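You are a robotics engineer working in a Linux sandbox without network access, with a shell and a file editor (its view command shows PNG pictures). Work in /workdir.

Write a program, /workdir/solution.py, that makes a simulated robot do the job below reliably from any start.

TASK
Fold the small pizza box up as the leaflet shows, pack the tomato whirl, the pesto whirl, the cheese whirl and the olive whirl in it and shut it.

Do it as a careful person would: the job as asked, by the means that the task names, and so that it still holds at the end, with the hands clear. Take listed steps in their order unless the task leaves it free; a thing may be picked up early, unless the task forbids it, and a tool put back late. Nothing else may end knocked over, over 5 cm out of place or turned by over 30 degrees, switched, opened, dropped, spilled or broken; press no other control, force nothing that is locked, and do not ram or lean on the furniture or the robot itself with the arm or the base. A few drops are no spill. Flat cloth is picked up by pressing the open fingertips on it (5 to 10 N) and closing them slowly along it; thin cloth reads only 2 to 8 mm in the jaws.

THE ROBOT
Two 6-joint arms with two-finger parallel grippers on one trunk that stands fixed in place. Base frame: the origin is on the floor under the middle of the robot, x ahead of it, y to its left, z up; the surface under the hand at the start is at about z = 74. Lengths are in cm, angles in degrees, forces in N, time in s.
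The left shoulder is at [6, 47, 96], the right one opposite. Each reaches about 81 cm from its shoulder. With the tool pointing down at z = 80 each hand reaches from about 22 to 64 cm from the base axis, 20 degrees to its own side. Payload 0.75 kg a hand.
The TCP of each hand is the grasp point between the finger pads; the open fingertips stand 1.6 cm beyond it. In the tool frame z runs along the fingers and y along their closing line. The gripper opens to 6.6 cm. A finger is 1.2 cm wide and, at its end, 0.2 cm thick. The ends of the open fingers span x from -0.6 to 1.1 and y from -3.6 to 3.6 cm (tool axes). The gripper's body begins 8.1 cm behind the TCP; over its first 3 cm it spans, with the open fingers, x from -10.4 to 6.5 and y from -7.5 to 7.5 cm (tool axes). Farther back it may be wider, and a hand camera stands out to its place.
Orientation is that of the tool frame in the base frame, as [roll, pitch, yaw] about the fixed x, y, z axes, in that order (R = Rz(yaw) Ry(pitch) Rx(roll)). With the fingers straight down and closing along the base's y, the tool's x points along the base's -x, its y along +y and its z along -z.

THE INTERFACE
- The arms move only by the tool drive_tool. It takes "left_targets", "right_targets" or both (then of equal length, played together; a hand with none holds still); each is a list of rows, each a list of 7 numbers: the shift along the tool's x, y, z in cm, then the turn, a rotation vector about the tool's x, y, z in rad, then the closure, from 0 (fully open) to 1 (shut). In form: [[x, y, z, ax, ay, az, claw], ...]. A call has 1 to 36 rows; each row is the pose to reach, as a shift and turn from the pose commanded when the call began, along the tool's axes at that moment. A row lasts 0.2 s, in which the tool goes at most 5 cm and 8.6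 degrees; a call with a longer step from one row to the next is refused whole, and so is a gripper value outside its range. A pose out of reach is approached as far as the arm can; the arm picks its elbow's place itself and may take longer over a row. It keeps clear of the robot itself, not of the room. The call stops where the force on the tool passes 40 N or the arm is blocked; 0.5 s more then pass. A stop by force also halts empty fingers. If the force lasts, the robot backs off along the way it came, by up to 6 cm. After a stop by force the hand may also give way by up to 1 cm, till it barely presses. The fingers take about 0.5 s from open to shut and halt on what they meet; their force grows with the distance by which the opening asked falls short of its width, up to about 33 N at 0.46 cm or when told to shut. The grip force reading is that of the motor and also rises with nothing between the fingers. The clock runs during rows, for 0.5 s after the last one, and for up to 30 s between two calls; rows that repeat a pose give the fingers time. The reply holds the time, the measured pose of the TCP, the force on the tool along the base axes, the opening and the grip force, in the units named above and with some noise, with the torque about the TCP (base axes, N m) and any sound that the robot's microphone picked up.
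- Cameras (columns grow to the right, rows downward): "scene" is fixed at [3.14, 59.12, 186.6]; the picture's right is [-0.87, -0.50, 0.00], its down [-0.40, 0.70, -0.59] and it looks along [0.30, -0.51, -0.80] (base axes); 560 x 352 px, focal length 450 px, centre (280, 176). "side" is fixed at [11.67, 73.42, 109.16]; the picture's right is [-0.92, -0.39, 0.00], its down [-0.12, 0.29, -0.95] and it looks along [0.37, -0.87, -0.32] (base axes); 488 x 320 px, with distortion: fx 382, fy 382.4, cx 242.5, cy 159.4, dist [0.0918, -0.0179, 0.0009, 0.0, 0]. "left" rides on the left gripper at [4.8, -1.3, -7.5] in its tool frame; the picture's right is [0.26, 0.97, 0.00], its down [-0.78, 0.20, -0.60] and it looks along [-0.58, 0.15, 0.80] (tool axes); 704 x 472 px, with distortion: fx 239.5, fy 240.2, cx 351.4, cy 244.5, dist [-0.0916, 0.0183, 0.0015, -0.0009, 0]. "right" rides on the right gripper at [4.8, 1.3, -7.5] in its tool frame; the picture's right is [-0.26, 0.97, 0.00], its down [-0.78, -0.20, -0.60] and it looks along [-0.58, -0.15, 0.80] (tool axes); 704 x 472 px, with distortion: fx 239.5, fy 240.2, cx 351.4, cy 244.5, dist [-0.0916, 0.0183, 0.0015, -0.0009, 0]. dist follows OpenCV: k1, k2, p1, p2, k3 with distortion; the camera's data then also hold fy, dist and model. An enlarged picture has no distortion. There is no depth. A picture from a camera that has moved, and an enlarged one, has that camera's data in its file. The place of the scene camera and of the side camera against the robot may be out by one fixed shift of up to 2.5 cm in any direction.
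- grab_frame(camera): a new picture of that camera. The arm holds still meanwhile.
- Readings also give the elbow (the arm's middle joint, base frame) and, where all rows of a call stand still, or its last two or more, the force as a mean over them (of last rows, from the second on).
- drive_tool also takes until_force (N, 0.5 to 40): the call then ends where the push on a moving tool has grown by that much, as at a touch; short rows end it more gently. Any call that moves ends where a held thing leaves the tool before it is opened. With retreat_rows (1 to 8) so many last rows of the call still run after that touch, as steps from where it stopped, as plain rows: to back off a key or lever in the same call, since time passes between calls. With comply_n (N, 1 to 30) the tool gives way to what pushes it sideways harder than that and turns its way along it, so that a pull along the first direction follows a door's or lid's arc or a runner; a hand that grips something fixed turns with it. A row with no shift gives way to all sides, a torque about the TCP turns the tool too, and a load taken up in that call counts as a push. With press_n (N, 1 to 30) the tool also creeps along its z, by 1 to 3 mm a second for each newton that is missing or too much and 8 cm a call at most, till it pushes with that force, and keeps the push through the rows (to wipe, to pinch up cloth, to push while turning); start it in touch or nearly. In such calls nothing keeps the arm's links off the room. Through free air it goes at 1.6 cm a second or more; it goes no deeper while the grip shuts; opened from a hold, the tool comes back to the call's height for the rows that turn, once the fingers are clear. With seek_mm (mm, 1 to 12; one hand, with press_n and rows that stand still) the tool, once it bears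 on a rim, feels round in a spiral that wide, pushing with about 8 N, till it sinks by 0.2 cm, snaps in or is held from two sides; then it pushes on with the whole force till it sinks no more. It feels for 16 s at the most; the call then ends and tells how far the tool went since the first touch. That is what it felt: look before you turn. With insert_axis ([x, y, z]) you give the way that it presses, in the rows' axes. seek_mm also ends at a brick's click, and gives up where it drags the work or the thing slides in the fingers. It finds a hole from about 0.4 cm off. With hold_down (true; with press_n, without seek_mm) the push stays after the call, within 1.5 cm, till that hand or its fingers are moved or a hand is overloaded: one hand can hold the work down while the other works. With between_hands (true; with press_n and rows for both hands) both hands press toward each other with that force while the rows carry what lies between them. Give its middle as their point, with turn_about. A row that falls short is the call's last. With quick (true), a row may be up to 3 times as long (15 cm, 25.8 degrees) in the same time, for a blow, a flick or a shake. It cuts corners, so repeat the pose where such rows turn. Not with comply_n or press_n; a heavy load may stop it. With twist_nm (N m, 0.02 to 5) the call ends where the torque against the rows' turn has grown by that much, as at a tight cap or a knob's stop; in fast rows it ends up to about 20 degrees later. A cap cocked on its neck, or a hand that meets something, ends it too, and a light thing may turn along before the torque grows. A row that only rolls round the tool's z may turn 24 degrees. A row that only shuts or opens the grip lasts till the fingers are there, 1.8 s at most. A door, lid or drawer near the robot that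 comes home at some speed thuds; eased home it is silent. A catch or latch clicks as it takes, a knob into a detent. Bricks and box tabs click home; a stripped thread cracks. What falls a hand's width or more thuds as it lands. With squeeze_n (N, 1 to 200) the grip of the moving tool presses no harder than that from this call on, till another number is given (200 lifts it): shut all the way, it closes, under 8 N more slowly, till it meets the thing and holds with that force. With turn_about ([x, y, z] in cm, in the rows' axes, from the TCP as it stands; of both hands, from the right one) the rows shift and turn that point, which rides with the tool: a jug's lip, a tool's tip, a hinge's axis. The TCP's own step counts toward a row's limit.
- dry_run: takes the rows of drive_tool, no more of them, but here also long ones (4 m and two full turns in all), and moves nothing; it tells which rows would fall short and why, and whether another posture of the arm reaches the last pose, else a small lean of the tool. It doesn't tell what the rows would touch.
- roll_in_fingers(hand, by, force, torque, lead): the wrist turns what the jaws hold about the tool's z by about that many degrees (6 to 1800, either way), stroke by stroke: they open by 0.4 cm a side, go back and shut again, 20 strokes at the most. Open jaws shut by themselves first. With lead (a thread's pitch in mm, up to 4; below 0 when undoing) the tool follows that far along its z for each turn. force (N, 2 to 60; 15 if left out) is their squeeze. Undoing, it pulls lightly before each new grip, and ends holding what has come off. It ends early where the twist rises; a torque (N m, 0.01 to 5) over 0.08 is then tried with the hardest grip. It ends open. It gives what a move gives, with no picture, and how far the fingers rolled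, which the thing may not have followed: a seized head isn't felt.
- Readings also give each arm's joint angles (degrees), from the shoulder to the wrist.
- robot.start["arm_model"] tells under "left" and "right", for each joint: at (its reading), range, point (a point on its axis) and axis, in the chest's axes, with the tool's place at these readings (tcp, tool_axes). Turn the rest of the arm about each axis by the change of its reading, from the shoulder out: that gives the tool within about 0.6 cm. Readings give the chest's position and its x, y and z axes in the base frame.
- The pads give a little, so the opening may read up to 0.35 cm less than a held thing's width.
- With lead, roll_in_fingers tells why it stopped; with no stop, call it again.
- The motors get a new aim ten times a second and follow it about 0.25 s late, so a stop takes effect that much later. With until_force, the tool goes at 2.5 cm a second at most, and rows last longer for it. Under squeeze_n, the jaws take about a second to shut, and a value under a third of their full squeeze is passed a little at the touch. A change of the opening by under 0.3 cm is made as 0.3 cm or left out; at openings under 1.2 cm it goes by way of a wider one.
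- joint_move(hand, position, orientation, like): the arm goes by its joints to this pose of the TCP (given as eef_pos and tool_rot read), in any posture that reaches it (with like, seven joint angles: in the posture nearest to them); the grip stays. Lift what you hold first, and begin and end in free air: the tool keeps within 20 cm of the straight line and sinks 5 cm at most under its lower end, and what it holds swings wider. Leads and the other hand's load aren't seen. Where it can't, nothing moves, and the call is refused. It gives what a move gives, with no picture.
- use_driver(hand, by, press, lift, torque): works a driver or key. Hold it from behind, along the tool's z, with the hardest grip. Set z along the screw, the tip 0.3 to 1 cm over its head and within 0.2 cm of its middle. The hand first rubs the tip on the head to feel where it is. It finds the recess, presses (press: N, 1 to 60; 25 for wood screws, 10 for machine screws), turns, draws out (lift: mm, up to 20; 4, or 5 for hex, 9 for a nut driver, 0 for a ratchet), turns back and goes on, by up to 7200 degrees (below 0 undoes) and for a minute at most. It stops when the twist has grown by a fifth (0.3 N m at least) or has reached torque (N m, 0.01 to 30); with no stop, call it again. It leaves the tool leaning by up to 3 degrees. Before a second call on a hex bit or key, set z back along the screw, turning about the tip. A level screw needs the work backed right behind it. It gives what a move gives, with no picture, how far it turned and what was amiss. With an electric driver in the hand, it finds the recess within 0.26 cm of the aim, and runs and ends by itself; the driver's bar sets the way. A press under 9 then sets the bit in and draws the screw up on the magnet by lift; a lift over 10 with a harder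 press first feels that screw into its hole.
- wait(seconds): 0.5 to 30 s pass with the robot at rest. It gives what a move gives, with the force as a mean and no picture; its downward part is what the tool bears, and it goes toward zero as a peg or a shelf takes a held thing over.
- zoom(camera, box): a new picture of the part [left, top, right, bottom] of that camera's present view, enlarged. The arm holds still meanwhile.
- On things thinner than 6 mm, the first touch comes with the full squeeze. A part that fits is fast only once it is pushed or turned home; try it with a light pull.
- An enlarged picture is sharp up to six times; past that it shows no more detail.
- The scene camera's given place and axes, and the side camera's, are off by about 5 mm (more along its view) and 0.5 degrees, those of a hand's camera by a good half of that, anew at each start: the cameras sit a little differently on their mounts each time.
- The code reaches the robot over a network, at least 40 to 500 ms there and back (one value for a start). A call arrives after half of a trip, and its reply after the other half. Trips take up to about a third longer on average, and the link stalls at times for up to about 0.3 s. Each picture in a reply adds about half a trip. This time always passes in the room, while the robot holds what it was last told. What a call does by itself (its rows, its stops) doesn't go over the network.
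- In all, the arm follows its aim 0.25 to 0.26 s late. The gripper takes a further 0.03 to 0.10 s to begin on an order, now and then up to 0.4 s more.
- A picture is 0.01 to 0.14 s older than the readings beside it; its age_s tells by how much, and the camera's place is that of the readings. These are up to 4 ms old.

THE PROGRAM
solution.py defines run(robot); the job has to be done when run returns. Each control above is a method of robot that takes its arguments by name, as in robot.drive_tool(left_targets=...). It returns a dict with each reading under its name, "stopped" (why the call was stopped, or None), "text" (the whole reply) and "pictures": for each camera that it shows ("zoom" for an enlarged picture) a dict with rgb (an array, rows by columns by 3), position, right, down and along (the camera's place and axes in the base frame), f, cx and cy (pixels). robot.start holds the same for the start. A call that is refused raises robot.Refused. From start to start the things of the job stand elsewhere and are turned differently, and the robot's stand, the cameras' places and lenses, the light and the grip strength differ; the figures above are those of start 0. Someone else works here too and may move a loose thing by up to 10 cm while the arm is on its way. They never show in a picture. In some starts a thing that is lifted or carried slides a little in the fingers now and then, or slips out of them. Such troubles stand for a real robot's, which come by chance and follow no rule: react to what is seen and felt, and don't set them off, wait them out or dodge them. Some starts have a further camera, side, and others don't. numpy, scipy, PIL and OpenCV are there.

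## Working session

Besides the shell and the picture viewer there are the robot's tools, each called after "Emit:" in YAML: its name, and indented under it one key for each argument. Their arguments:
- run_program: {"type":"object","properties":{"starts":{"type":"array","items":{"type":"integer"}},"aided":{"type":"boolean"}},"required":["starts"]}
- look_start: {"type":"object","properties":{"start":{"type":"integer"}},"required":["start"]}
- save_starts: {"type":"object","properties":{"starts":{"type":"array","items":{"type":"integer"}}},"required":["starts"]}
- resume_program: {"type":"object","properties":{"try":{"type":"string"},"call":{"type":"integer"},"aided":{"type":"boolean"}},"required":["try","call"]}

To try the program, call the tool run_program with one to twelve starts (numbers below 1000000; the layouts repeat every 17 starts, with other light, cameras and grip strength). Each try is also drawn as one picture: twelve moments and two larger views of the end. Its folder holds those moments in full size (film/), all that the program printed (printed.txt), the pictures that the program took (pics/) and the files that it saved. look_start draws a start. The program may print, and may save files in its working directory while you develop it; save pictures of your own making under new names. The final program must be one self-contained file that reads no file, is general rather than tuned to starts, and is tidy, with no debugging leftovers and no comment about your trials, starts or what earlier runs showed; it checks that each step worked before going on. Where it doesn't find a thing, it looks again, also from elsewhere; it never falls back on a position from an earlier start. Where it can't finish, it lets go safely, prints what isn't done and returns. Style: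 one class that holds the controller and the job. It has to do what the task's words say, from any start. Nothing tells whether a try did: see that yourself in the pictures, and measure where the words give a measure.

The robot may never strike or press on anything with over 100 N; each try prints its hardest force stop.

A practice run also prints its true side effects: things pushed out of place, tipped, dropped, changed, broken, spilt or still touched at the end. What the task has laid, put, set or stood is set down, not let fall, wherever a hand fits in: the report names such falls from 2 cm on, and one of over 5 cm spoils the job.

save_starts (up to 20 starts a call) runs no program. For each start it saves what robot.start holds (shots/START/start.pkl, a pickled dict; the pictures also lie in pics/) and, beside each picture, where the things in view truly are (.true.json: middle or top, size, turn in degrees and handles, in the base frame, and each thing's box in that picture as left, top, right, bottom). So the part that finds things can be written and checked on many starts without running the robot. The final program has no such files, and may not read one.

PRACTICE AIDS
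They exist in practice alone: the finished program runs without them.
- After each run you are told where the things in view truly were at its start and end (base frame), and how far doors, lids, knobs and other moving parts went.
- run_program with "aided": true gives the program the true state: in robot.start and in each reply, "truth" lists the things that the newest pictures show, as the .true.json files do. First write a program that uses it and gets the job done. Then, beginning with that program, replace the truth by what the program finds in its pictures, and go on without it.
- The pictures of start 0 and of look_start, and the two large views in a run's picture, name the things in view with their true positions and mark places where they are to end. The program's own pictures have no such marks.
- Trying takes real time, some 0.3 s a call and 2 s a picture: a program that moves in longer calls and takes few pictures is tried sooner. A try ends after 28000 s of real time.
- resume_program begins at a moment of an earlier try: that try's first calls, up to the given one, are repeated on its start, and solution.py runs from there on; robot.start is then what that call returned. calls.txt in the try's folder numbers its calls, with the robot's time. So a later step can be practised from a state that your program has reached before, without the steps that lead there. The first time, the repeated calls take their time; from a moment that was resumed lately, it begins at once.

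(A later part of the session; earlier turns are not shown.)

```bash
cd /workdir && cat dev.py go sm lg mont.py; ./sm 074
```

```text
import os,sys,pickle,time,traceback,inspect
os.environ.setdefault('OPENBLAS_NUM_THREADS','1')
from job import *
np.set_printoptions(suppress=True,precision=2,linewidth=220)
NM={'front wall':'front','wall top':'top','inner wall':'inner','back wall':'back','lid flap':'flap','right lid wing':'right wing','left lid wing':'left wing'}
def short(n): return ''.join(w[0] for w in n.split()) if ' ' in n else n[:2]
class Link:
    def __init__(s,r,n=0): s.r=r; s.start=r.start; s.n=n; s.T={}; s.fresh={}; s.note(r.start); s.Refused=r.Refused; s.t=0
    def note(s,o):
        s.fresh={}
        for t in o.get('truth',[]):
            n=t['name'].replace('small pizza box','').strip(); s.fresh[NM.get(n,n) or 'box']=t
        s.T.update(s.fresh); s.t=o.get('time_s',getattr(s,'t',0))
    def __getattr__(s,k):
        f=getattr(s.r,k)
        def g(**a):
            o=f(**a); s.n+=1; s.note(o)
            ex=[l[:170] for l in o['text'].split('\n') if not l.startswith(('left_','right_','time_s','chest','left joints','right joints','stops so far'))]
            if ex and k=='drive_tool': print('   !!',s.n,[e[:110] for e in ex])
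            return o
        return g
class Dev(PizzaBoxJob):
    def __init__(s,robot,state=None):
        if not isinstance(robot,Off): sys.stdout=open('log.txt','w',buffering=1)
        if state:
            s.table=s.tray=None; s.clicks=0
            s.__dict__.update(pickle.load(open(state if state[0]=='/' else '/workdir/runs/'+state,'rb'))); s.robot=Link(robot,s.calls); s.robot.T={**s.T,**s.robot.T}; s.build_blank()
            for a in s.arms.values(): a.gain=getattr(a,'gain',.9); a.held=getattr(a,'held',None)
        else: super().__init__(Link(robot))
        s.dump=True; s.told={}
    def save(s,name):
        s.calls=s.robot.n; s.T=s.robot.T; s.reading={k:v for k,v in s.reading.items() if k!='pictures'}
        pickle.dump({k:v for k,v in s.__dict__.items() if k not in('robot','sheet')},open(name+'.pkl','wb')); print('SAVED',name,'at call',s.calls)
    def tr(s,all=False):
        T=s.robot.T; b=T.get('box'); now={short(n):round(t['now']) for n,t in T.items() if 'now' in t}
        if b: now['@']=f"{b['centre'][0]},{b['centre'][1]},{b['yaw']%360:.0f}"+(f" tilt{b['tilt']}" if b['tilt'] else '')
        o={k:v for k,v in now.items() if (all and v!=0) or (v!=s.told.get(k,0) if k=='@' else abs(v-s.told.get(k,0))>1)}; s.told.update(o)
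        return ' '.join(f'{k}={v}' for k,v in o.items())
    def draw(s,view,state):
        im=view.rgb.copy(); e=s.edges(view,state,np.ones(15,bool),3)
        if e:
            for uv,l,f in zip(e.pixels,e.like.max(1),e.free):
                if f: cv2.circle(im,tuple(np.round(uv*8).astype(int)),10,(0,255,0) if l>.35 else (255,0,0),-1,cv2.LINE_AA,3)
        return im
    def fit(s,view,starts=()):
        f=super().fit(view,starts); s.fits.append(f); return f
    def locate(s,view,shapes=(),reach=12,swing=36):
        k=dict(reach=reach,swing=swing)
        pri=(s.state.copy(),s.spread.copy()); s.fits=[]; ok=super().locate(view,shapes,**k); T=s.robot.fresh
        f=next((f for f in s.fits if f.state is s.state),None) or max(s.fits,key=lambda f:f.evidence); st=f.state
        b=s.robot.T.get('box'); e=f"({st[12]-b['centre'][0]:.1f},{st[13]-b['centre'][1]:.1f},{s.wrap(st[17]-b['yaw']):.0f})" if b else ''
        sd=np.sqrt(np.diag(s.spread))
        a=' '.join(f"{short(n)}={st[18+i]:.0f}"+(f"/{T[n]['now']:.0f}" if n in T else '') for n,i in s.index.items() if i and(pri[1][18+i,18+i]>36 or(shapes and n in STRIP)or(n in T and abs(T[n]['now']-st[18+i])>7)))
        print(f" {s.robot.n} look {view.hand[0]} {'ok' if ok else 'FAIL'} {f.evidence:.0f}/{f.amount:.0f} {[round(f.evidence) for f in s.fits] if len(s.fits)>1 else ''} box {st[12]:.1f},{st[13]:.1f},{st[17]:.0f} e{e} {a}")
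        if s.dump:
            cv2.imwrite(f'v{s.robot.n:03d}.jpg',s.draw(view,st)[:,:,::-1],[1,80]); s.fits=[]
            pickle.dump((pri,shapes,k,{k:v for k,v in s.reading.items() if k!='pictures'},view.hand,{h:(a.mount,a.cast,a.held) for h,a in s.arms.items()},T,{**s.pic,'rgb':cv2.imencode('.png',s.pic['rgb'])[1]}),open(f'v{s.robot.n:03d}.pk','wb'))
        return ok
    def prepare(s,hand,picture):
        s.pic=picture; return super().prepare(hand,picture)
    def save(s,name):
        s.calls=s.robot.n; s.T=s.robot.T; s.reading={k:v for k,v in s.reading.items() if k!='pictures'}
        pickle.dump({k:v for k,v in s.__dict__.items() if k not in('robot','sheet','pic','fits')},open(name+'.pkl','wb')); print('SAVED',name,'at call',s.calls)
    def move(s,h,*goals,**k):
        ok=super().move(h,*goals,**k); f=sys._getframe(1)
        while f.f_code.co_name in('go','carry','lift'): f=f.f_back
        tag=f.f_code.co_name; ch=s.tr()
        if tag in('settle','travel') and ok and not ch: return ok
        tip,R=s.pose(h); a=s.arms[h]; aim=s.forward(h,a.aim+s.state[OFFSETS[h]])[0]; B=s.rot(UP,s.yaw); v=lambda x,n:','.join(f'{c:.{n}f}' for c in x)
        print(f"   {s.robot.n} {tag} {h[0]}{'' if ok else ' STOP'} at {v(s.in_box(tip),1)} e {v((tip-aim)@B,1)} w{s.opening(h):.1f}/{a.gap:.1f} g{s.reading[h+'_grip_force']:.0f} F{v(s.reading[h+'_force'],0)} | {ch}")
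        return ok
    def bring(s,place):
        print(' ',s.robot.n,'bring',np.round(s.state[[12,13,17]],1),'->',place); super().bring(place)
    def attempt(s,name,step,creases):
        i=[x[0] for x in s.steps_of_job()].index(name); ok=super().attempt(name,step,creases)
        print(f"== {i} {name}: {'ok' if ok else 'FAILED'} t={s.robot.t:.0f} | {s.tr(True)}"); s.save(f's{i}'); return ok
    def do(s,a,b=99):
        for st in s.steps_of_job()[a:b+1]:
            if not s.attempt(*st): return False
        if b==99: s.withdraw()
        return True
    def snap(s,name,p=None,r=10,cam='side'):
        if not hasattr(s,'cams'): s.cams={}
        if cam not in s.cams: s.cams[cam]={k:v for k,v in s.robot.grab_frame(camera=cam)['pictures'][cam].items()}
        c=s.cams[cam]; d=(s.spot(0,0,3) if p is None else p)-c['position']; z=d@c['along']; u=c['cx']+c['f']*(d@c['right'])/z; v=c['cy']+c['f']*(d@c['down'])/z; w=c['f']*r/z; H,W=c['rgb'].shape[:2]
        o=s.robot.zoom(camera=cam,box=[int(x) for x in np.clip([u-1.5*w,v-w,u+1.5*w,v+w],0,[W,H,W,H])]); cv2.imwrite(name+'.png',o['pictures']['zoom']['rgb'][:,:,::-1])
    def whirls(s,view,middle,reach):
        F=PizzaBoxJob.whirls(s,view,middle,reach); W={k[:3]:np.array(t['centre']) for k,t in s.robot.T.items() if 'whirl' in k}; o=[]; im=view.rgb.copy()
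        for f in F:
            k=min(W,key=lambda k:np.linalg.norm((W[k]-f.top)[:2])) if W else ''
            o.append(f"{k} {f.score:.2f} {np.round((f.top-(W[k] if W else 0))[:2],1)}")
            a=np.linspace(0,6.28,24)
            for uv in s.project(view,s.camera(view,s.state),f.top+2.6*np.c_[np.cos(a),np.sin(a),0*a]): cv2.circle(im,tuple(np.round(uv).astype(int)),1,(0,255,255),-1)
        print(f" {s.robot.n} whirls",' | '.join(o))
        if s.dump: cv2.imwrite(f'w{s.robot.n:03d}.jpg',im[:,:,::-1],[1,80])
        return F
    def find_table(s,views):
        super().find_table(views); near=lambda y:next((x for x in np.arange(5,60,.5) if (s.table@[x,y,1]).max()<0),-1)
        print('  table near edge at y=-10,5,20,35:',[float(near(y)) for y in(-10,5,20,35)],'left end',max([y for y in range(70) if (s.table@[42,y,1]).max()<0]),'tray',s.tray)
def guard(f):
    def run(robot):
        try: f(robot)
        except Exception as e: print(''.join(l for l in traceback.format_exc().splitlines(True) if '^^' not in l and '~~' not in l)[-900:])
    return run
class Off:
    offline=1; Refused=Exception
    def __init__(s,n):
        import json
        s.start=pickle.load(open(f'/workdir/shots/{n}/start.pkl','rb')); s.start['truth']=[t for c in s.start['pictures'] for t in json.load(open(f'/workdir/shots/{n}/pics/000_{c}.true.json'))['things']]
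def replay(path,start=7):
    d=Dev(Off(start%17)); d.dump=False; pri,shapes,k,d.reading,hand,arms,T,pic=pickle.load(open(path,'rb')); d.state,d.spread=pri[0].copy(),pri[1].copy()
    st=os.path.dirname(path)+'/s0.pkl'
    if os.path.exists(st): d.arms=pickle.load(open(st,'rb'))['arms']
    for h,(m,c,held) in arms.items(): d.arms[h].mount,d.arms[h].cast,d.arms[h].held=m,c,held
    d.robot.fresh=T; d.robot.T=T; return d,d.prepare(hand,{**pic,'rgb':cv2.imdecode(pic['rgb'],1)}),shapes,k
#!/bin/sh
# ./go a b [run/state] : write a dev solution that does steps a..b
cd /workdir; sh build.sh; python3 -c "import dev" || exit 1
cat > solution.py <<E
import sys
sys.path.insert(0,'/workdir')
from dev import *
@guard
def run(robot):
    d=Dev(robot${3:+,'$3.pkl'})
    $4
    d.do($1,$2)
E
[ -n "$3" ] && python3 -c "import pickle;print('call',pickle.load(open('/workdir/runs/$3.pkl','rb'))['calls'])"
true
#!/bin/sh
# summary of the logs of these runs
for n in "$@"; do for d in /workdir/runs/$n*/; do echo $d; grep -E '^==|^Trying|FAIL|STOP|Error|^Not|bring|near edge' $d/log.txt | cut -c1-${W:-170}; done; done
#!/bin/sh
# log of the latest run, or of the run whose number is given
if [ -n "$1" ] && [ "$1" != - ]; then d=$(ls -d /workdir/runs/$1*/ | tail -1); else d=$(ls -d /workdir/runs/*/ | tail -1); fi; echo $d; cut -c1-${2:-220} $d/log.txt
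import sys,cv2,glob,numpy as np
d=sorted(glob.glob('/workdir/runs/*'))[-1] if sys.argv[1]=='-' else sorted(glob.glob("/workdir/runs/"+sys.argv[1]+"*"))[0]
fs=[f for p in sys.argv[4:] for f in sorted(glob.glob(d+'/'+p))]
n=int(sys.argv[2]);w=int(sys.argv[3]);h=int(w*.65);ims=[]
for f in fs:
    im=cv2.resize(cv2.imread(f),(w,h),interpolation=cv2.INTER_AREA); cv2.putText(im,f.split('/')[-1][:-4],(4,14),0,.5,(0,255,255),1); ims.append(im)
ims+=[ims[0]*0]*(-len(ims)%n)
cv2.imwrite('/workdir/pics/m.png',np.vstack([np.hstack(ims[i:i+n]) for i in range(0,len(ims),n)])); print(d,len(fs))
/workdir/runs/074_start0/
  table near edge at y=-10,5,20,35: [18.0, 16.5, 16.0, 18.5] left end 42 tray [ 51.17 -34.4   76.6 ]
== 0 find the blank and the whirls: ok t=6 | @=33.2,11.5,209
  8 bring [ 33.1  11.  208.7] -> [ 37.    17.   208.69]
  39 bring [ 36.9  16.7 204.9] -> [ 38.   17.  204.9]
   58 prise l STOP at 7.9,-1.8,2.1 e 0.0,0.0,0.0 w4.4/4.4 g0 F3,-1,5 | rs=91
  80 bring [ 37.1  16.7 204.3] -> [ 40.  17. 180.]
== 1 fold up the sides: ok t=306 | rs=76 ls=79 @=35.7,17.0,185
  166 bring [ 35.6  16.3 184. ] -> [ 38.  16. 180.]
== 2 fold in the front ears: ok t=386 | rs=74 ba=-1 rfe=82 fr=1 ls=77 lfe=81 @=37.3,16.8,181
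  204 bring [ 37.6  16.5 180.2] -> [ 37.  15. 180.]
== 3 raise the front wall: ok t=458 | rs=76 rfe=82 fr=42 ls=75 to=5 lfe=81 in=28 @=35.8,15.0,181
  242 bring [ 36.3  14.8 181. ] -> [ 37.  19. 180.]
== 4 fold in the back ears: ok t=540 | rbe=82 rs=77 rfe=82 lbe=82 fr=41 ls=77 to=5 lfe=81 in=28 @=35.7,19.1,180
   329 seat_tabs l STOP at 0.1,-8.2,5.5 e 0.0,0.0,0.0 w6.6/6.6 g0 F2,-3,3 | 
Trying to roll the front wall in: the left hand was stopped.
Trying to roll the front wall in: the tabs aren't in their slots.
   465 seat_tabs l STOP at -0.1,-8.2,5.6 e 0.0,0.0,0.0 w6.6/6.6 g0 F2,-1,2 | 
Trying to roll the front wall in: the tabs aren't in their slots.
== 5 roll the front wall in: ok t=1004 | rbe=68 rs=92 rfe=90 lbe=68 fr=89 ls=91 to=90 lfe=90 in=89 @=37.4,20.2,182
== 6 square the back ears: ok t=1047 | rbe=95 rs=91 rfe=90 lbe=94 fr=89 ls=91 to=90 lfe=90 in=89 @=37.1,24.5,181
  552 bring [ 37.8  24.2 181.3] -> [ 38.  14. 180.]
  616 bring [ 39.5  13.8 180.3] -> [ 38.  13. 180.]
   643 prise r STOP at -7.5,24.4,2.2 e 0.0,0.0,0.0 w4.8/5.0 g0 F2,2,1 | lw=26 @=37.2,13.5,179
== 7 fold the wings: ok t=1312 | rbe=94 rs=91 rw=89 rfe=90 lbe=94 fr=90 ls=91 to=88 lfe=90 in=92 fl=1 lw=93 @=35.6,13.5,178
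   717 prise r STOP at 0.4,27.6,1.0 e 0.0,0.0,0.0 w0.8/0.8 g16 F5,10,2 | fl=166 @=35.4,13.2,178
== 8 fold the flap: ok t=1390 | rbe=94 rs=91 rw=89 rfe=90 lbe=94 fr=90 ls=91 to=88 lfe=90 in=92 fl=90 lw=93 @=35.7,13.5,178
  721 bring [ 36.3  13.  177.3] -> [ 37.   9. 180.]
== 9 raise the back wall: ok t=1465 | rbe=94 rs=91 ba=32 rw=89 rfe=90 lbe=94 fr=90 ls=91 to=87 lfe=90 in=92 fl=88 lw=93 @=36.6,9.2,180
  757 bring [ 37.2   8.6 179.7] -> [ 35.   5. 180.]
== 10 pack the whirls: ok t=1628 | rbe=94 rs=91 ba=30 rw=89 li=-1 rfe=90 lbe=94 fr=90 ls=90 to=86 lfe=90 in=93 fl=88 lw=93 @=34.7,5.6,180
Trying to shut the lid: the lid has sprung open.
   911 push_lid r STOP at -1.3,-1.6,10.3 e 0.0,0.0,0.0 w6.0/4.9 g0 F8,10,-1 | @=36.7,6.0,181
Trying to shut the lid: the right hand was stopped.
   926 push_lid r STOP at -2.5,4.1,13.7 e 0.0,0.0,0.0 w6.6/6.6 g1 F11,8,-2 | ba=64 li=60 lw=91 @=39.2,7.4,184
Trying to shut the lid: the right hand was stopped.
   944 push_lid r STOP at -2.9,3.9,13.9 e 0.0,0.0,0.0 w6.6/6.6 g0 F7,6,-1 | ba=64 rw=87 li=60 @=41.9,8.9,186
Trying to shut the lid: the right hand was stopped.
== 11 shut the lid: FAILED t=1798 | rbe=95 rs=90 ba=53 rw=87 li=56 rfe=90 lbe=94 fr=90 ls=90 to=85 lfe=90 in=94 fl=76 lw=90 @=41.9,8.9,186
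/workdir/runs/074_start1/
  table near edge at y=-10,5,20,35: [28.5, 28.5, 28.5, 29.0] left end 53 tray [ 50.58 -34.56  76.59]
== 0 find the blank and the whirls: ok t=6 | @=41.1,13.0,175
  8 bring [ 41.7  14.2 177.1] -> [ 40.    17.   177.13]
   34 prise l STOP at 8.3,-2.0,2.2 e 0.0,0.0,0.0 w4.4/4.7 g2 F-2,0,0 | @=40.4,15.9,175
   58 let_go l STOP at 6.8,-1.9,2.1 e 0.0,0.0,0.0 w5.4/5.4 g0 F-12,7,5 | rs=78 @=41.6,15.5,174
  70 bring [ 43.1  16.5 175.4] -> [ 40.  17. 180.]
   106 prise l STOP at -8.1,-2.0,2.0 e 0.0,0.0,0.0 w4.4/4.5 g1 F-3,3,-0 | ls=72 @=36.5,15.7,181
  120 bring [ 37.1  16.6 182.1] -> [ 40.  17. 180.]
== 1 fold up the sides: ok t=332 | rbe=1 rs=76 ls=79 @=37.7,15.8,179
== 2 fold in the front ears: ok t=405 | rbe=1 rs=76 rfe=83 fr=1 ls=78 lfe=81 @=38.0,16.3,179
  183 bring [ 38.4  17.  179. ] -> [ 38.  14. 180.]
   201 curl_strip l STOP at -0.1,-17.0,0.5 e -0.0,-0.0,0.1 w6.5/6.6 g0 F-2,-1,1 | 
Trying to raise the front wall: the left hand was stopped.
== 3 raise the front wall: ok t=513 | rbe=1 rs=76 rfe=83 fr=34 to=1 ls=76 in=29 lfe=81 @=37.2,13.9,180
  228 bring [ 37.6  14.5 179.8] -> [ 38.  20. 180.]
== 4 fold in the back ears: ok t=605 | rbe=83 rs=77 lbe=83 rfe=83 fr=33 to=1 ls=77 in=29 lfe=81 @=37.1,19.8,179
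   317 seat_tabs l STOP at 0.0,-8.1,5.8 e 0.0,0.0,0.0 w6.5/6.6 g0 F2,-1,4 | 
Trying to roll the front wall in: the tabs aren't in their slots.
  324 bring [ 37.3  20.7 177.6] -> [ 38.  17. 180.]
 334 look l FAIL 2/43 [2, -3] box 38.0,16.1,179 e(1.0,-0.7,-1) fr=95/52 to=86/50 in=95/61 ls=91/83 lbe=146/76
Trying to roll the front wall in: the box isn't where it was expected.
   385 seat_tabs l STOP at -0.1,-8.0,5.7 e -0.0,0.0,0.1 w6.5/6.6 g0 F-0,-1,3 | 
Trying to roll the front wall in: the tabs aren't in their slots.
   436 seat_tabs l STOP at -0.0,-8.1,5.7 e 0.0,0.0,0.0 w6.6/6.6 g0 F2,-1,2 | 
   441 seat_tabs l STOP at 0.1,-8.3,5.7 e 0.0,0.0,0.0 w6.5/6.6 g0 F-0,0,3 | 
Trying to roll the front wall in: the tabs aren't in their slots.
== 5 roll the front wall in: FAILED t=994 | rbe=80 rs=82 lbe=76 rfe=85 fr=51 to=50 ls=82 in=60 lfe=83 @=37.4,17.4,180
/workdir/runs/074_start12/
  table near edge at y=-10,5,20,35: [30.0, 29.5, 29.5, 29.0] left end 53 tray [ 45.93 -34.75  76.6 ]
== 0 find the blank and the whirls: ok t=6 | @=49.4,20.4,172
  8 bring [ 49.3  20.9 172.3] -> [ 40.    17.   172.33]
   43 prise l STOP at 8.3,-1.9,2.3 e 0.0,0.0,0.0 w4.6/4.8 g0 F-10,6,2 | rs=61 @=40.9,15.9,175
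   76 let_go l STOP at 6.2,-1.9,1.9 e 0.0,0.0,0.0 w4.3/4.3 g1 F-13,8,4 | rbe=-1 rs=91 rfe=-1 @=42.9,15.4,174
  88 bring [ 44.2  15.6 172.9] -> [ 40.  17. 180.]
  135 bring [ 37.2  16.6 181. ] -> [ 40.  17. 180.]
== 1 fold up the sides: ok t=357 | rbe=-1 rs=73 ls=76 rfe=-1 @=36.8,15.6,182
  188 bring [ 36.6  16.2 182.1] -> [ 39.  17. 180.]
== 2 fold in the front ears: ok t=442 | rbe=-1 rs=73 ls=76 rfe=81 fr=1 lfe=80 @=38.8,16.6,180
  229 bring [ 38.8  17.  179.7] -> [ 39.  14. 180.]
== 3 raise the front wall: ok t=519 | rbe=-1 rs=72 ls=73 rfe=81 fr=43 to=5 lfe=80 in=28 @=38.5,13.3,180
  269 bring [ 38.3  12.8 179.2] -> [ 38.  20. 180.]
== 4 fold in the back ears: ok t=605 | rbe=82 rs=74 lbe=82 ls=74 rfe=81 fr=42 to=5 lfe=80 in=28 @=37.3,20.5,181
  308 bring [ 37.1  20.1 179.8] -> [ 39.  17. 180.]
 352 look l FAIL 10/90 [10, 0, 10, 0] box 38.9,17.4,180 e(0.8,-0.4,-1) fr=53/52 to=37/36 in=60/68
Trying to roll the front wall in: the box isn't where it was expected.
  357 bring [ 37.8  17.7 180.3] -> [ 38.  20. 180.]
  384 bring [ 37.1  20.1 179.2] -> [ 39.  17. 180.]
   429 settle l STOP at -1.0,-8.2,12.2 e 0.0,0.0,-0.0 w6.6/6.6 g0 F3,-1,2 | 
Trying to roll the front wall in: the left hand was stopped.
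  434 bring [ 37.3  18.3 166.8] -> [ 39.  17. 180.]
 436 look l FAIL 20/146 [20, -14] box 37.0,18.3,166 e(-0.1,-0.9,0) fr=60/52 to=43/33 in=64/73 ba=-0/8 rbe=85/77 lfe=90/80 lbe=80/73
Trying to roll the front wall in: the box isn't where it was expected.
  439 bring [ 37.1  18.6 164.9] -> [ 39.  17. 180.]
 461 look l FAIL -3/85 [-4, -3] box 39.1,16.1,179 e(1.4,-1.4,-3) rbe=85/77 lbe=82/69
Trying to roll the front wall in: the box isn't where it was expected.
== 5 roll the front wall in: FAILED t=944 | rbe=73 li=-1 ba=9 rs=74 lbe=69 ls=76 rfe=82 fr=49 to=33 lfe=80 in=72 @=36.9,18.4,183
/workdir/runs/074_start13/
  table near edge at y=-10,5,20,35: [18.0, 17.0, 16.5, 18.5] left end 42 tray [ 35.81 -38.15  76.58]
== 0 find the blank and the whirls: ok t=6 | @=33.2,10.9,200
  8 bring [ 32.2  10.2 198.5] -> [ 40.    17.   198.46]
   72 let_go l STOP at 7.2,-1.9,2.1 e 0.0,0.0,0.0 w5.4/5.5 g0 F-11,6,4 | rs=78 @=42.0,18.1,193
   143 let_go l STOP at -6.6,-2.0,1.7 e 0.0,0.0,0.0 w3.4/4.4 g0 F3,-0,2 | ls=99 @=39.6,16.9,196
  157 bring [ 37.5  15.6 196.2] -> [ 40.  17. 180.]
   178 prise l STOP at -8.5,-2.2,2.3 e 0.0,0.0,0.0 w4.7/4.7 g0 F0,1,1 | ls=76 @=39.6,17.4,182
Trying to fold up the sides: the left side doesn't stay up.
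== 1 fold up the sides: ok t=575 | rs=74 lbe=-4 ls=82 lfe=-4 @=41.2,16.4,183
== 2 fold in the front ears: ok t=644 | rs=74 lbe=-4 ls=79 rfe=84 lw=1 lfe=80 @=41.4,16.9,183
  317 bring [ 40.7  16.5 182. ] -> [ 37.  15. 180.]
== 3 raise the front wall: ok t=722 | rs=74 lbe=-4 ls=77 rfe=84 lw=1 lfe=80 fr=44 to=1 in=31 @=37.2,15.1,180
  358 bring [ 36.6  14.7 179.4] -> [ 37.  19. 180.]
== 4 fold in the back ears: ok t=806 | rbe=84 rs=75 lbe=84 ls=78 rfe=84 lw=1 lfe=80 fr=42 to=1 in=31 @=36.9,19.5,180
 429 look l FAIL 3/95 [3, -11, 3, -4] box 36.7,19.0,178 e(0.4,-1.7,-0) fr=54/52 to=47/40 in=63/66 ba=-0/12 rbe=84/74 lbe=85/70
Trying to roll the front wall in: the box isn't where it was expected.
  434 bring [ 36.3  20.4 176.2] -> [ 37.  19. 180.]
 510 look l FAIL 12/88 [12, 1, 12, 0] box 36.3,18.9,181 e(0.1,-0.9,-1) fr=49/52 to=38/40 in=61/69 rbe=88/76 lbe=87/70
Trying to roll the front wall in: the box isn't where it was expected.
  515 bring [ 35.4  19.3 181. ] -> [ 37.  19. 180.]
   554 roll_strip l STOP at -0.6,-7.7,5.3 e -0.0,-0.0,-0.0 w2.2/1.4 g1 F4,1,0 | 
Trying to roll the front wall in: the left hand was stopped.
   599 roll_strip l STOP at -0.6,-7.6,5.3 e -0.0,-0.0,-0.0 w2.1/1.6 g1 F4,-1,0 | 
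Trying to roll the front wall in: the left hand was stopped.
== 5 roll the front wall in: FAILED t=1242 | rbe=80 rs=76 lbe=70 ls=83 rfe=84 lw=1 lfe=82 fr=52 to=39 in=68 @=35.1,20.4,180
/workdir/runs/074_start15/
  table near edge at y=-10,5,20,35: [35.5, 20.0, 10.0, 10.0] left end 58 tray [ 61.63 -18.89  76.59]
== 0 find the blank and the whirls: ok t=11 | @=31.0,19.3,252
  10 bring [ 30.6  18.6 251.3] -> [ 28.    17.   251.31]
   23 prise l STOP at 9.5,-2.0,0.5 e -0.1,-0.0,0.2 w6.6/6.6 g0 F4,-10,7 | @=28.7,17.9,253
   31 prise l STOP at 10.4,-2.1,1.0 e 0.9,-0.1,0.8 w6.6/6.6 g0 F2,-4,5 | 
Trying to fold up the sides: the left hand is held back.
Trying to fold up the sides: the left hand is held back.
Trying to fold up the sides: the left hand is held back.
Trying to fold up the sides: the left hand is held back.
== 1 fold up the sides: FAILED t=78 | @=28.7,17.9,253
/workdir/runs/074_start2/
  table near edge at y=-10,5,20,35: [30.5, 30.0, 30.0, 29.5] left end 53 tray [ 46.23 -37.39  76.58]
== 0 find the blank and the whirls: ok t=8 | @=53.0,21.6,158
  8 bring [ 53.2  22.6 158.6] -> [ 41.    19.   158.58]
   43 prise l STOP at 8.0,-1.9,2.3 e 0.0,0.0,0.0 w4.6/4.6 g1 F-3,1,2 | rs=87
   63 let_go l STOP at 6.2,-1.9,1.9 e 0.0,0.0,0.0 w4.3/4.3 g0 F-13,10,4 | rbe=0 rs=95 rfe=1 @=41.1,17.0,163
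  64 bring [ 40.8  18.3 164.5] -> [ 40.  17. 180.]
   107 prise l STOP at -8.6,-2.3,2.3 e 0.0,0.0,0.0 w4.4/4.7 g2 F-3,2,1 | @=36.7,16.0,181
  120 bring [ 36.9  16.7 182. ] -> [ 40.  17. 180.]
== 1 fold up the sides: ok t=346 | rs=74 ls=78 @=38.2,15.8,181
== 2 fold in the front ears: ok t=424 | ba=-1 rs=74 rfe=84 ls=78 lfe=85 @=38.3,16.0,181
== 3 raise the front wall: ok t=485 | rs=74 rfe=84 ls=77 fr=43 to=17 lfe=85 in=19 @=38.4,15.9,181
  213 bring [ 38.   15.7 179.6] -> [ 39.  21. 180.]
== 4 fold in the back ears: ok t=581 | rbe=84 rs=75 lbe=85 rfe=84 ls=76 fr=42 to=17 lfe=84 in=19 @=38.1,21.0,181
Trying to roll the front wall in: the tabs aren't in their slots.
   331 roll_strip l STOP at -0.6,-7.7,4.9 e 0.1,-0.0,-0.1 w1.8/1.7 g10 F6,-3,6 | 
Trying to roll the front wall in: the left hand was stopped.
   373 settle l STOP at -0.5,-7.7,11.5 e -0.0,0.0,0.0 w6.6/6.6 g0 F5,-2,3 | 
Trying to roll the front wall in: the left hand was stopped.
 389 look l FAIL -2/84 [-2, -4] box 38.3,21.4,180 e(0.6,-0.8,-0) rbe=75/67 lfe=96/87 lbe=78/69
Trying to roll the front wall in: the box isn't where it was expected.
== 5 roll the front wall in: FAILED t=919 | rbe=66 li=-1 ba=7 rs=75 lbe=67 rfe=84 ls=79 fr=51 to=32 lfe=85 in=73 @=37.4,22.9,180
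/workdir/runs/074_start3/
  table near edge at y=-10,5,20,35: [23.5, 22.5, 22.0, 23.5] left end 47 tray [ 48.43 -33.81  76.6 ]
== 0 find the blank and the whirls: ok t=5 | @=38.6,13.1,203
  8 bring [ 38.4  13.  202.4] -> [ 38.    17.   202.44]
   27 prise l STOP at 9.3,-2.1,2.1 e 0.0,0.0,0.0 w5.0/5.2 g0 F-0,-0,-1 | rs=20 @=38.0,18.8,202
   46 prise l STOP at 8.0,-2.1,2.0 e 0.0,0.0,0.0 w4.5/4.5 g0 F-0,1,5 | rs=90
   67 let_go l STOP at 6.5,-2.0,1.8 e 0.0,0.0,0.0 w4.3/5.5 g0 F-12,7,4 | rs=90 rbe=-1 rfe=-1 @=41.4,19.5,197
  68 bring [ 40.1  19.  199.1] -> [ 40.  17. 180.]
== 1 fold up the sides: ok t=321 | rs=71 rbe=-1 rfe=-1 ls=77 @=38.8,16.8,183
== 2 fold in the front ears: ok t=387 | rs=72 rbe=-1 ba=-1 rfe=81 li=1 ls=77 lfe=80 @=38.9,16.9,183
  196 bring [ 38.9  16.7 182.8] -> [ 37.  15. 180.]
== 3 raise the front wall: ok t=447 | rs=71 rbe=-1 rfe=81 fr=42 li=1 to=4 ls=75 lfe=80 in=16 @=36.1,15.4,181
  225 bring [ 36.1  15.3 180.9] -> [ 37.  19. 180.]
== 4 fold in the back ears: ok t=530 | rs=72 rbe=82 rfe=81 fr=39 to=4 ls=75 lfe=80 in=16 lbe=84 @=35.7,19.3,180
   319 seat_tabs l STOP at 0.1,-8.2,5.5 e 0.0,0.0,-0.0 w6.6/6.6 g0 F0,-2,3 | 
Trying to roll the front wall in: the tabs aren't in their slots.
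== 5 roll the front wall in: ok t=724 | rs=91 rbe=65 rfe=90 fr=89 to=91 ls=91 lfe=90 in=89 lbe=66 @=35.9,20.1,182
== 6 square the back ears: ok t=769 | rs=91 rbe=92 rfe=90 fr=89 to=90 ls=91 lfe=90 in=89 lbe=95 @=35.3,25.1,183
  398 bring [ 35.6  25.  182.9] -> [ 38.  14. 180.]
  453 bring [ 38.9  13.6 180.8] -> [ 38.  13. 180.]
  465 bring [ 38.9  13.5 180.7] -> [ 38.  13. 180.]
   476 prise r STOP at -7.7,24.4,2.1 e 0.0,0.0,0.0 w4.8/5.0 g0 F-3,-5,1 | lw=26 @=38.3,13.9,179
  478 bring [ 39.   13.7 180.7] -> [ 38.  13. 180.]
   490 prise r STOP at -6.9,24.4,1.9 e 0.0,0.0,0.0 w3.9/3.8 g0 F-3,-4,4 | lw=95 @=38.1,14.1,179
== 7 fold the wings: ok t=1008 | rs=91 rbe=92 rfe=90 fl=1 rw=75 fr=89 to=89 ls=90 lfe=90 in=90 lbe=94 lw=94 @=38.4,14.6,178
== 8 fold the flap: ok t=1078 | rs=91 rbe=92 rfe=90 fl=68 rw=75 fr=89 to=89 ls=90 lfe=90 in=90 lbe=94 lw=94 @=38.4,15.2,178
  550 bring [ 38.5  14.9 178.3] -> [ 37.  11. 180.]
== 9 raise the back wall: ok t=1150 | rs=90 rbe=92 ba=32 rfe=90 fl=66 rw=91 fr=89 to=88 ls=90 lfe=90 in=91 lbe=94 lw=94 @=37.2,11.0,180
  585 bring [ 37.5  10.8 180. ] -> [ 35.   5. 180.]
== 10 pack the whirls: ok t=1316 | rs=90 rbe=92 ba=30 rfe=90 fl=66 rw=89 fr=89 li=-1 to=87 ls=90 lfe=90 in=92 lbe=94 lw=94 @=34.9,5.3,180
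Trying to shut the lid: the lid has sprung open.
   739 push_lid r STOP at -1.2,-5.1,7.1 e 0.0,0.0,0.0 w4.6/1.5 g0 F8,11,-4 | fl=88 li=92 to=85 in=94 @=36.2,5.3,181
Trying to shut the lid: the right hand was stopped.
== 11 shut the lid: ok t=1493 | rs=90 rbe=90 ba=88 rfe=90 fl=85 rw=89 fr=90 li=94 to=85 ls=90 lfe=90 in=94 lbe=90 lw=94 @=36.2,0.4,183
/workdir/runs/074_start6/
  table near edge at y=-10,5,20,35: [17.5, 17.5, 18.5, 19.0] left end 42 tray [ 32.92 -34.31  76.59]
== 0 find the blank and the whirls: ok t=5 | @=41.1,9.7,151
  8 bring [ 40.7   9.5 150.8] -> [ 39.    18.   150.84]
  66 bring [ 39.1  18.  154.5] -> [ 40.  17. 180.]
  104 bring [ 43.3  16.5 177.8] -> [ 40.  17. 180.]
   142 prise l STOP at -8.0,-2.3,2.0 e 0.0,0.0,0.0 w4.6/4.6 g0 F-1,1,2 | ls=81 @=37.1,16.8,183
== 1 fold up the sides: ok t=337 | lbe=-3 rs=70 ls=82 lfe=-3 @=36.0,16.5,185
  186 bring [ 35.6  16.3 184.4] -> [ 38.  16. 180.]
== 2 fold in the front ears: ok t=417 | lbe=-3 rs=71 ls=79 rfe=81 lfe=80 @=37.5,16.4,180
   236 curl_strip l STOP at -0.1,-16.5,0.7 e 0.0,-0.0,-0.0 w6.5/6.6 g0 F4,-6,1 | 
Trying to raise the front wall: the left hand was stopped.
   252 curl_strip l STOP at -0.1,-16.2,0.6 e -0.0,0.0,0.0 w6.6/6.6 g0 F6,-5,2 | 
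Trying to raise the front wall: the left hand was stopped.
== 3 raise the front wall: ok t=535 | lbe=-3 rs=70 ls=77 rfe=81 fr=42 to=4 in=30 lfe=80 @=37.7,16.5,180
  286 bring [ 37.1  16.3 179.5] -> [ 37.  19. 180.]
== 4 fold in the back ears: ok t=617 | rbe=83 lbe=82 rs=72 ls=77 rfe=81 fr=39 to=4 in=30 lfe=80 @=36.2,19.3,180
   355 settle l STOP at -0.6,-8.1,12.6 e -0.0,-0.0,0.0 w6.6/6.6 g0 F1,1,-1 | 
Trying to roll the front wall in: the left hand was stopped.
  360 bring [ 36.   19.8 164.6] -> [ 38.  17. 180.]
 362 look l FAIL 17/109 [13, 17] box 36.9,21.5,164 e(-0.2,-0.4,-0) fr=92/52 to=85/16 in=95/80 rfe=89/81 rbe=86/71 lfe=89/81 lbe=81/64
Trying to roll the front wall in: the box isn't where it was expected.
  365 bring [ 36.5  20.9 163.1] -> [ 38.  17. 180.]
 387 look l FAIL -3/66 [-13, -3] box 36.1,13.4,181 e(0.8,-4.7,-1) to=38/16 in=60/79 ba=2/18 rs=90/72 rfe=92/81 rbe=79/65 ls=90/80 lfe=92/80 lbe=72/55
Trying to roll the front wall in: the box isn't where it was expected.
 398 look l FAIL 17/204 [13, 17] box 35.8,19.7,181 e(-0.2,1.1,-0) rfe=93/81 rbe=66/65
Trying to roll the front wall in: the box isn't where it was expected.
== 5 roll the front wall in: FAILED t=797 | ba=5 rbe=65 li=-2 lbe=65 rs=72 ls=82 rfe=81 fr=50 to=16 in=79 lfe=81 @=36.0,18.6,181
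```

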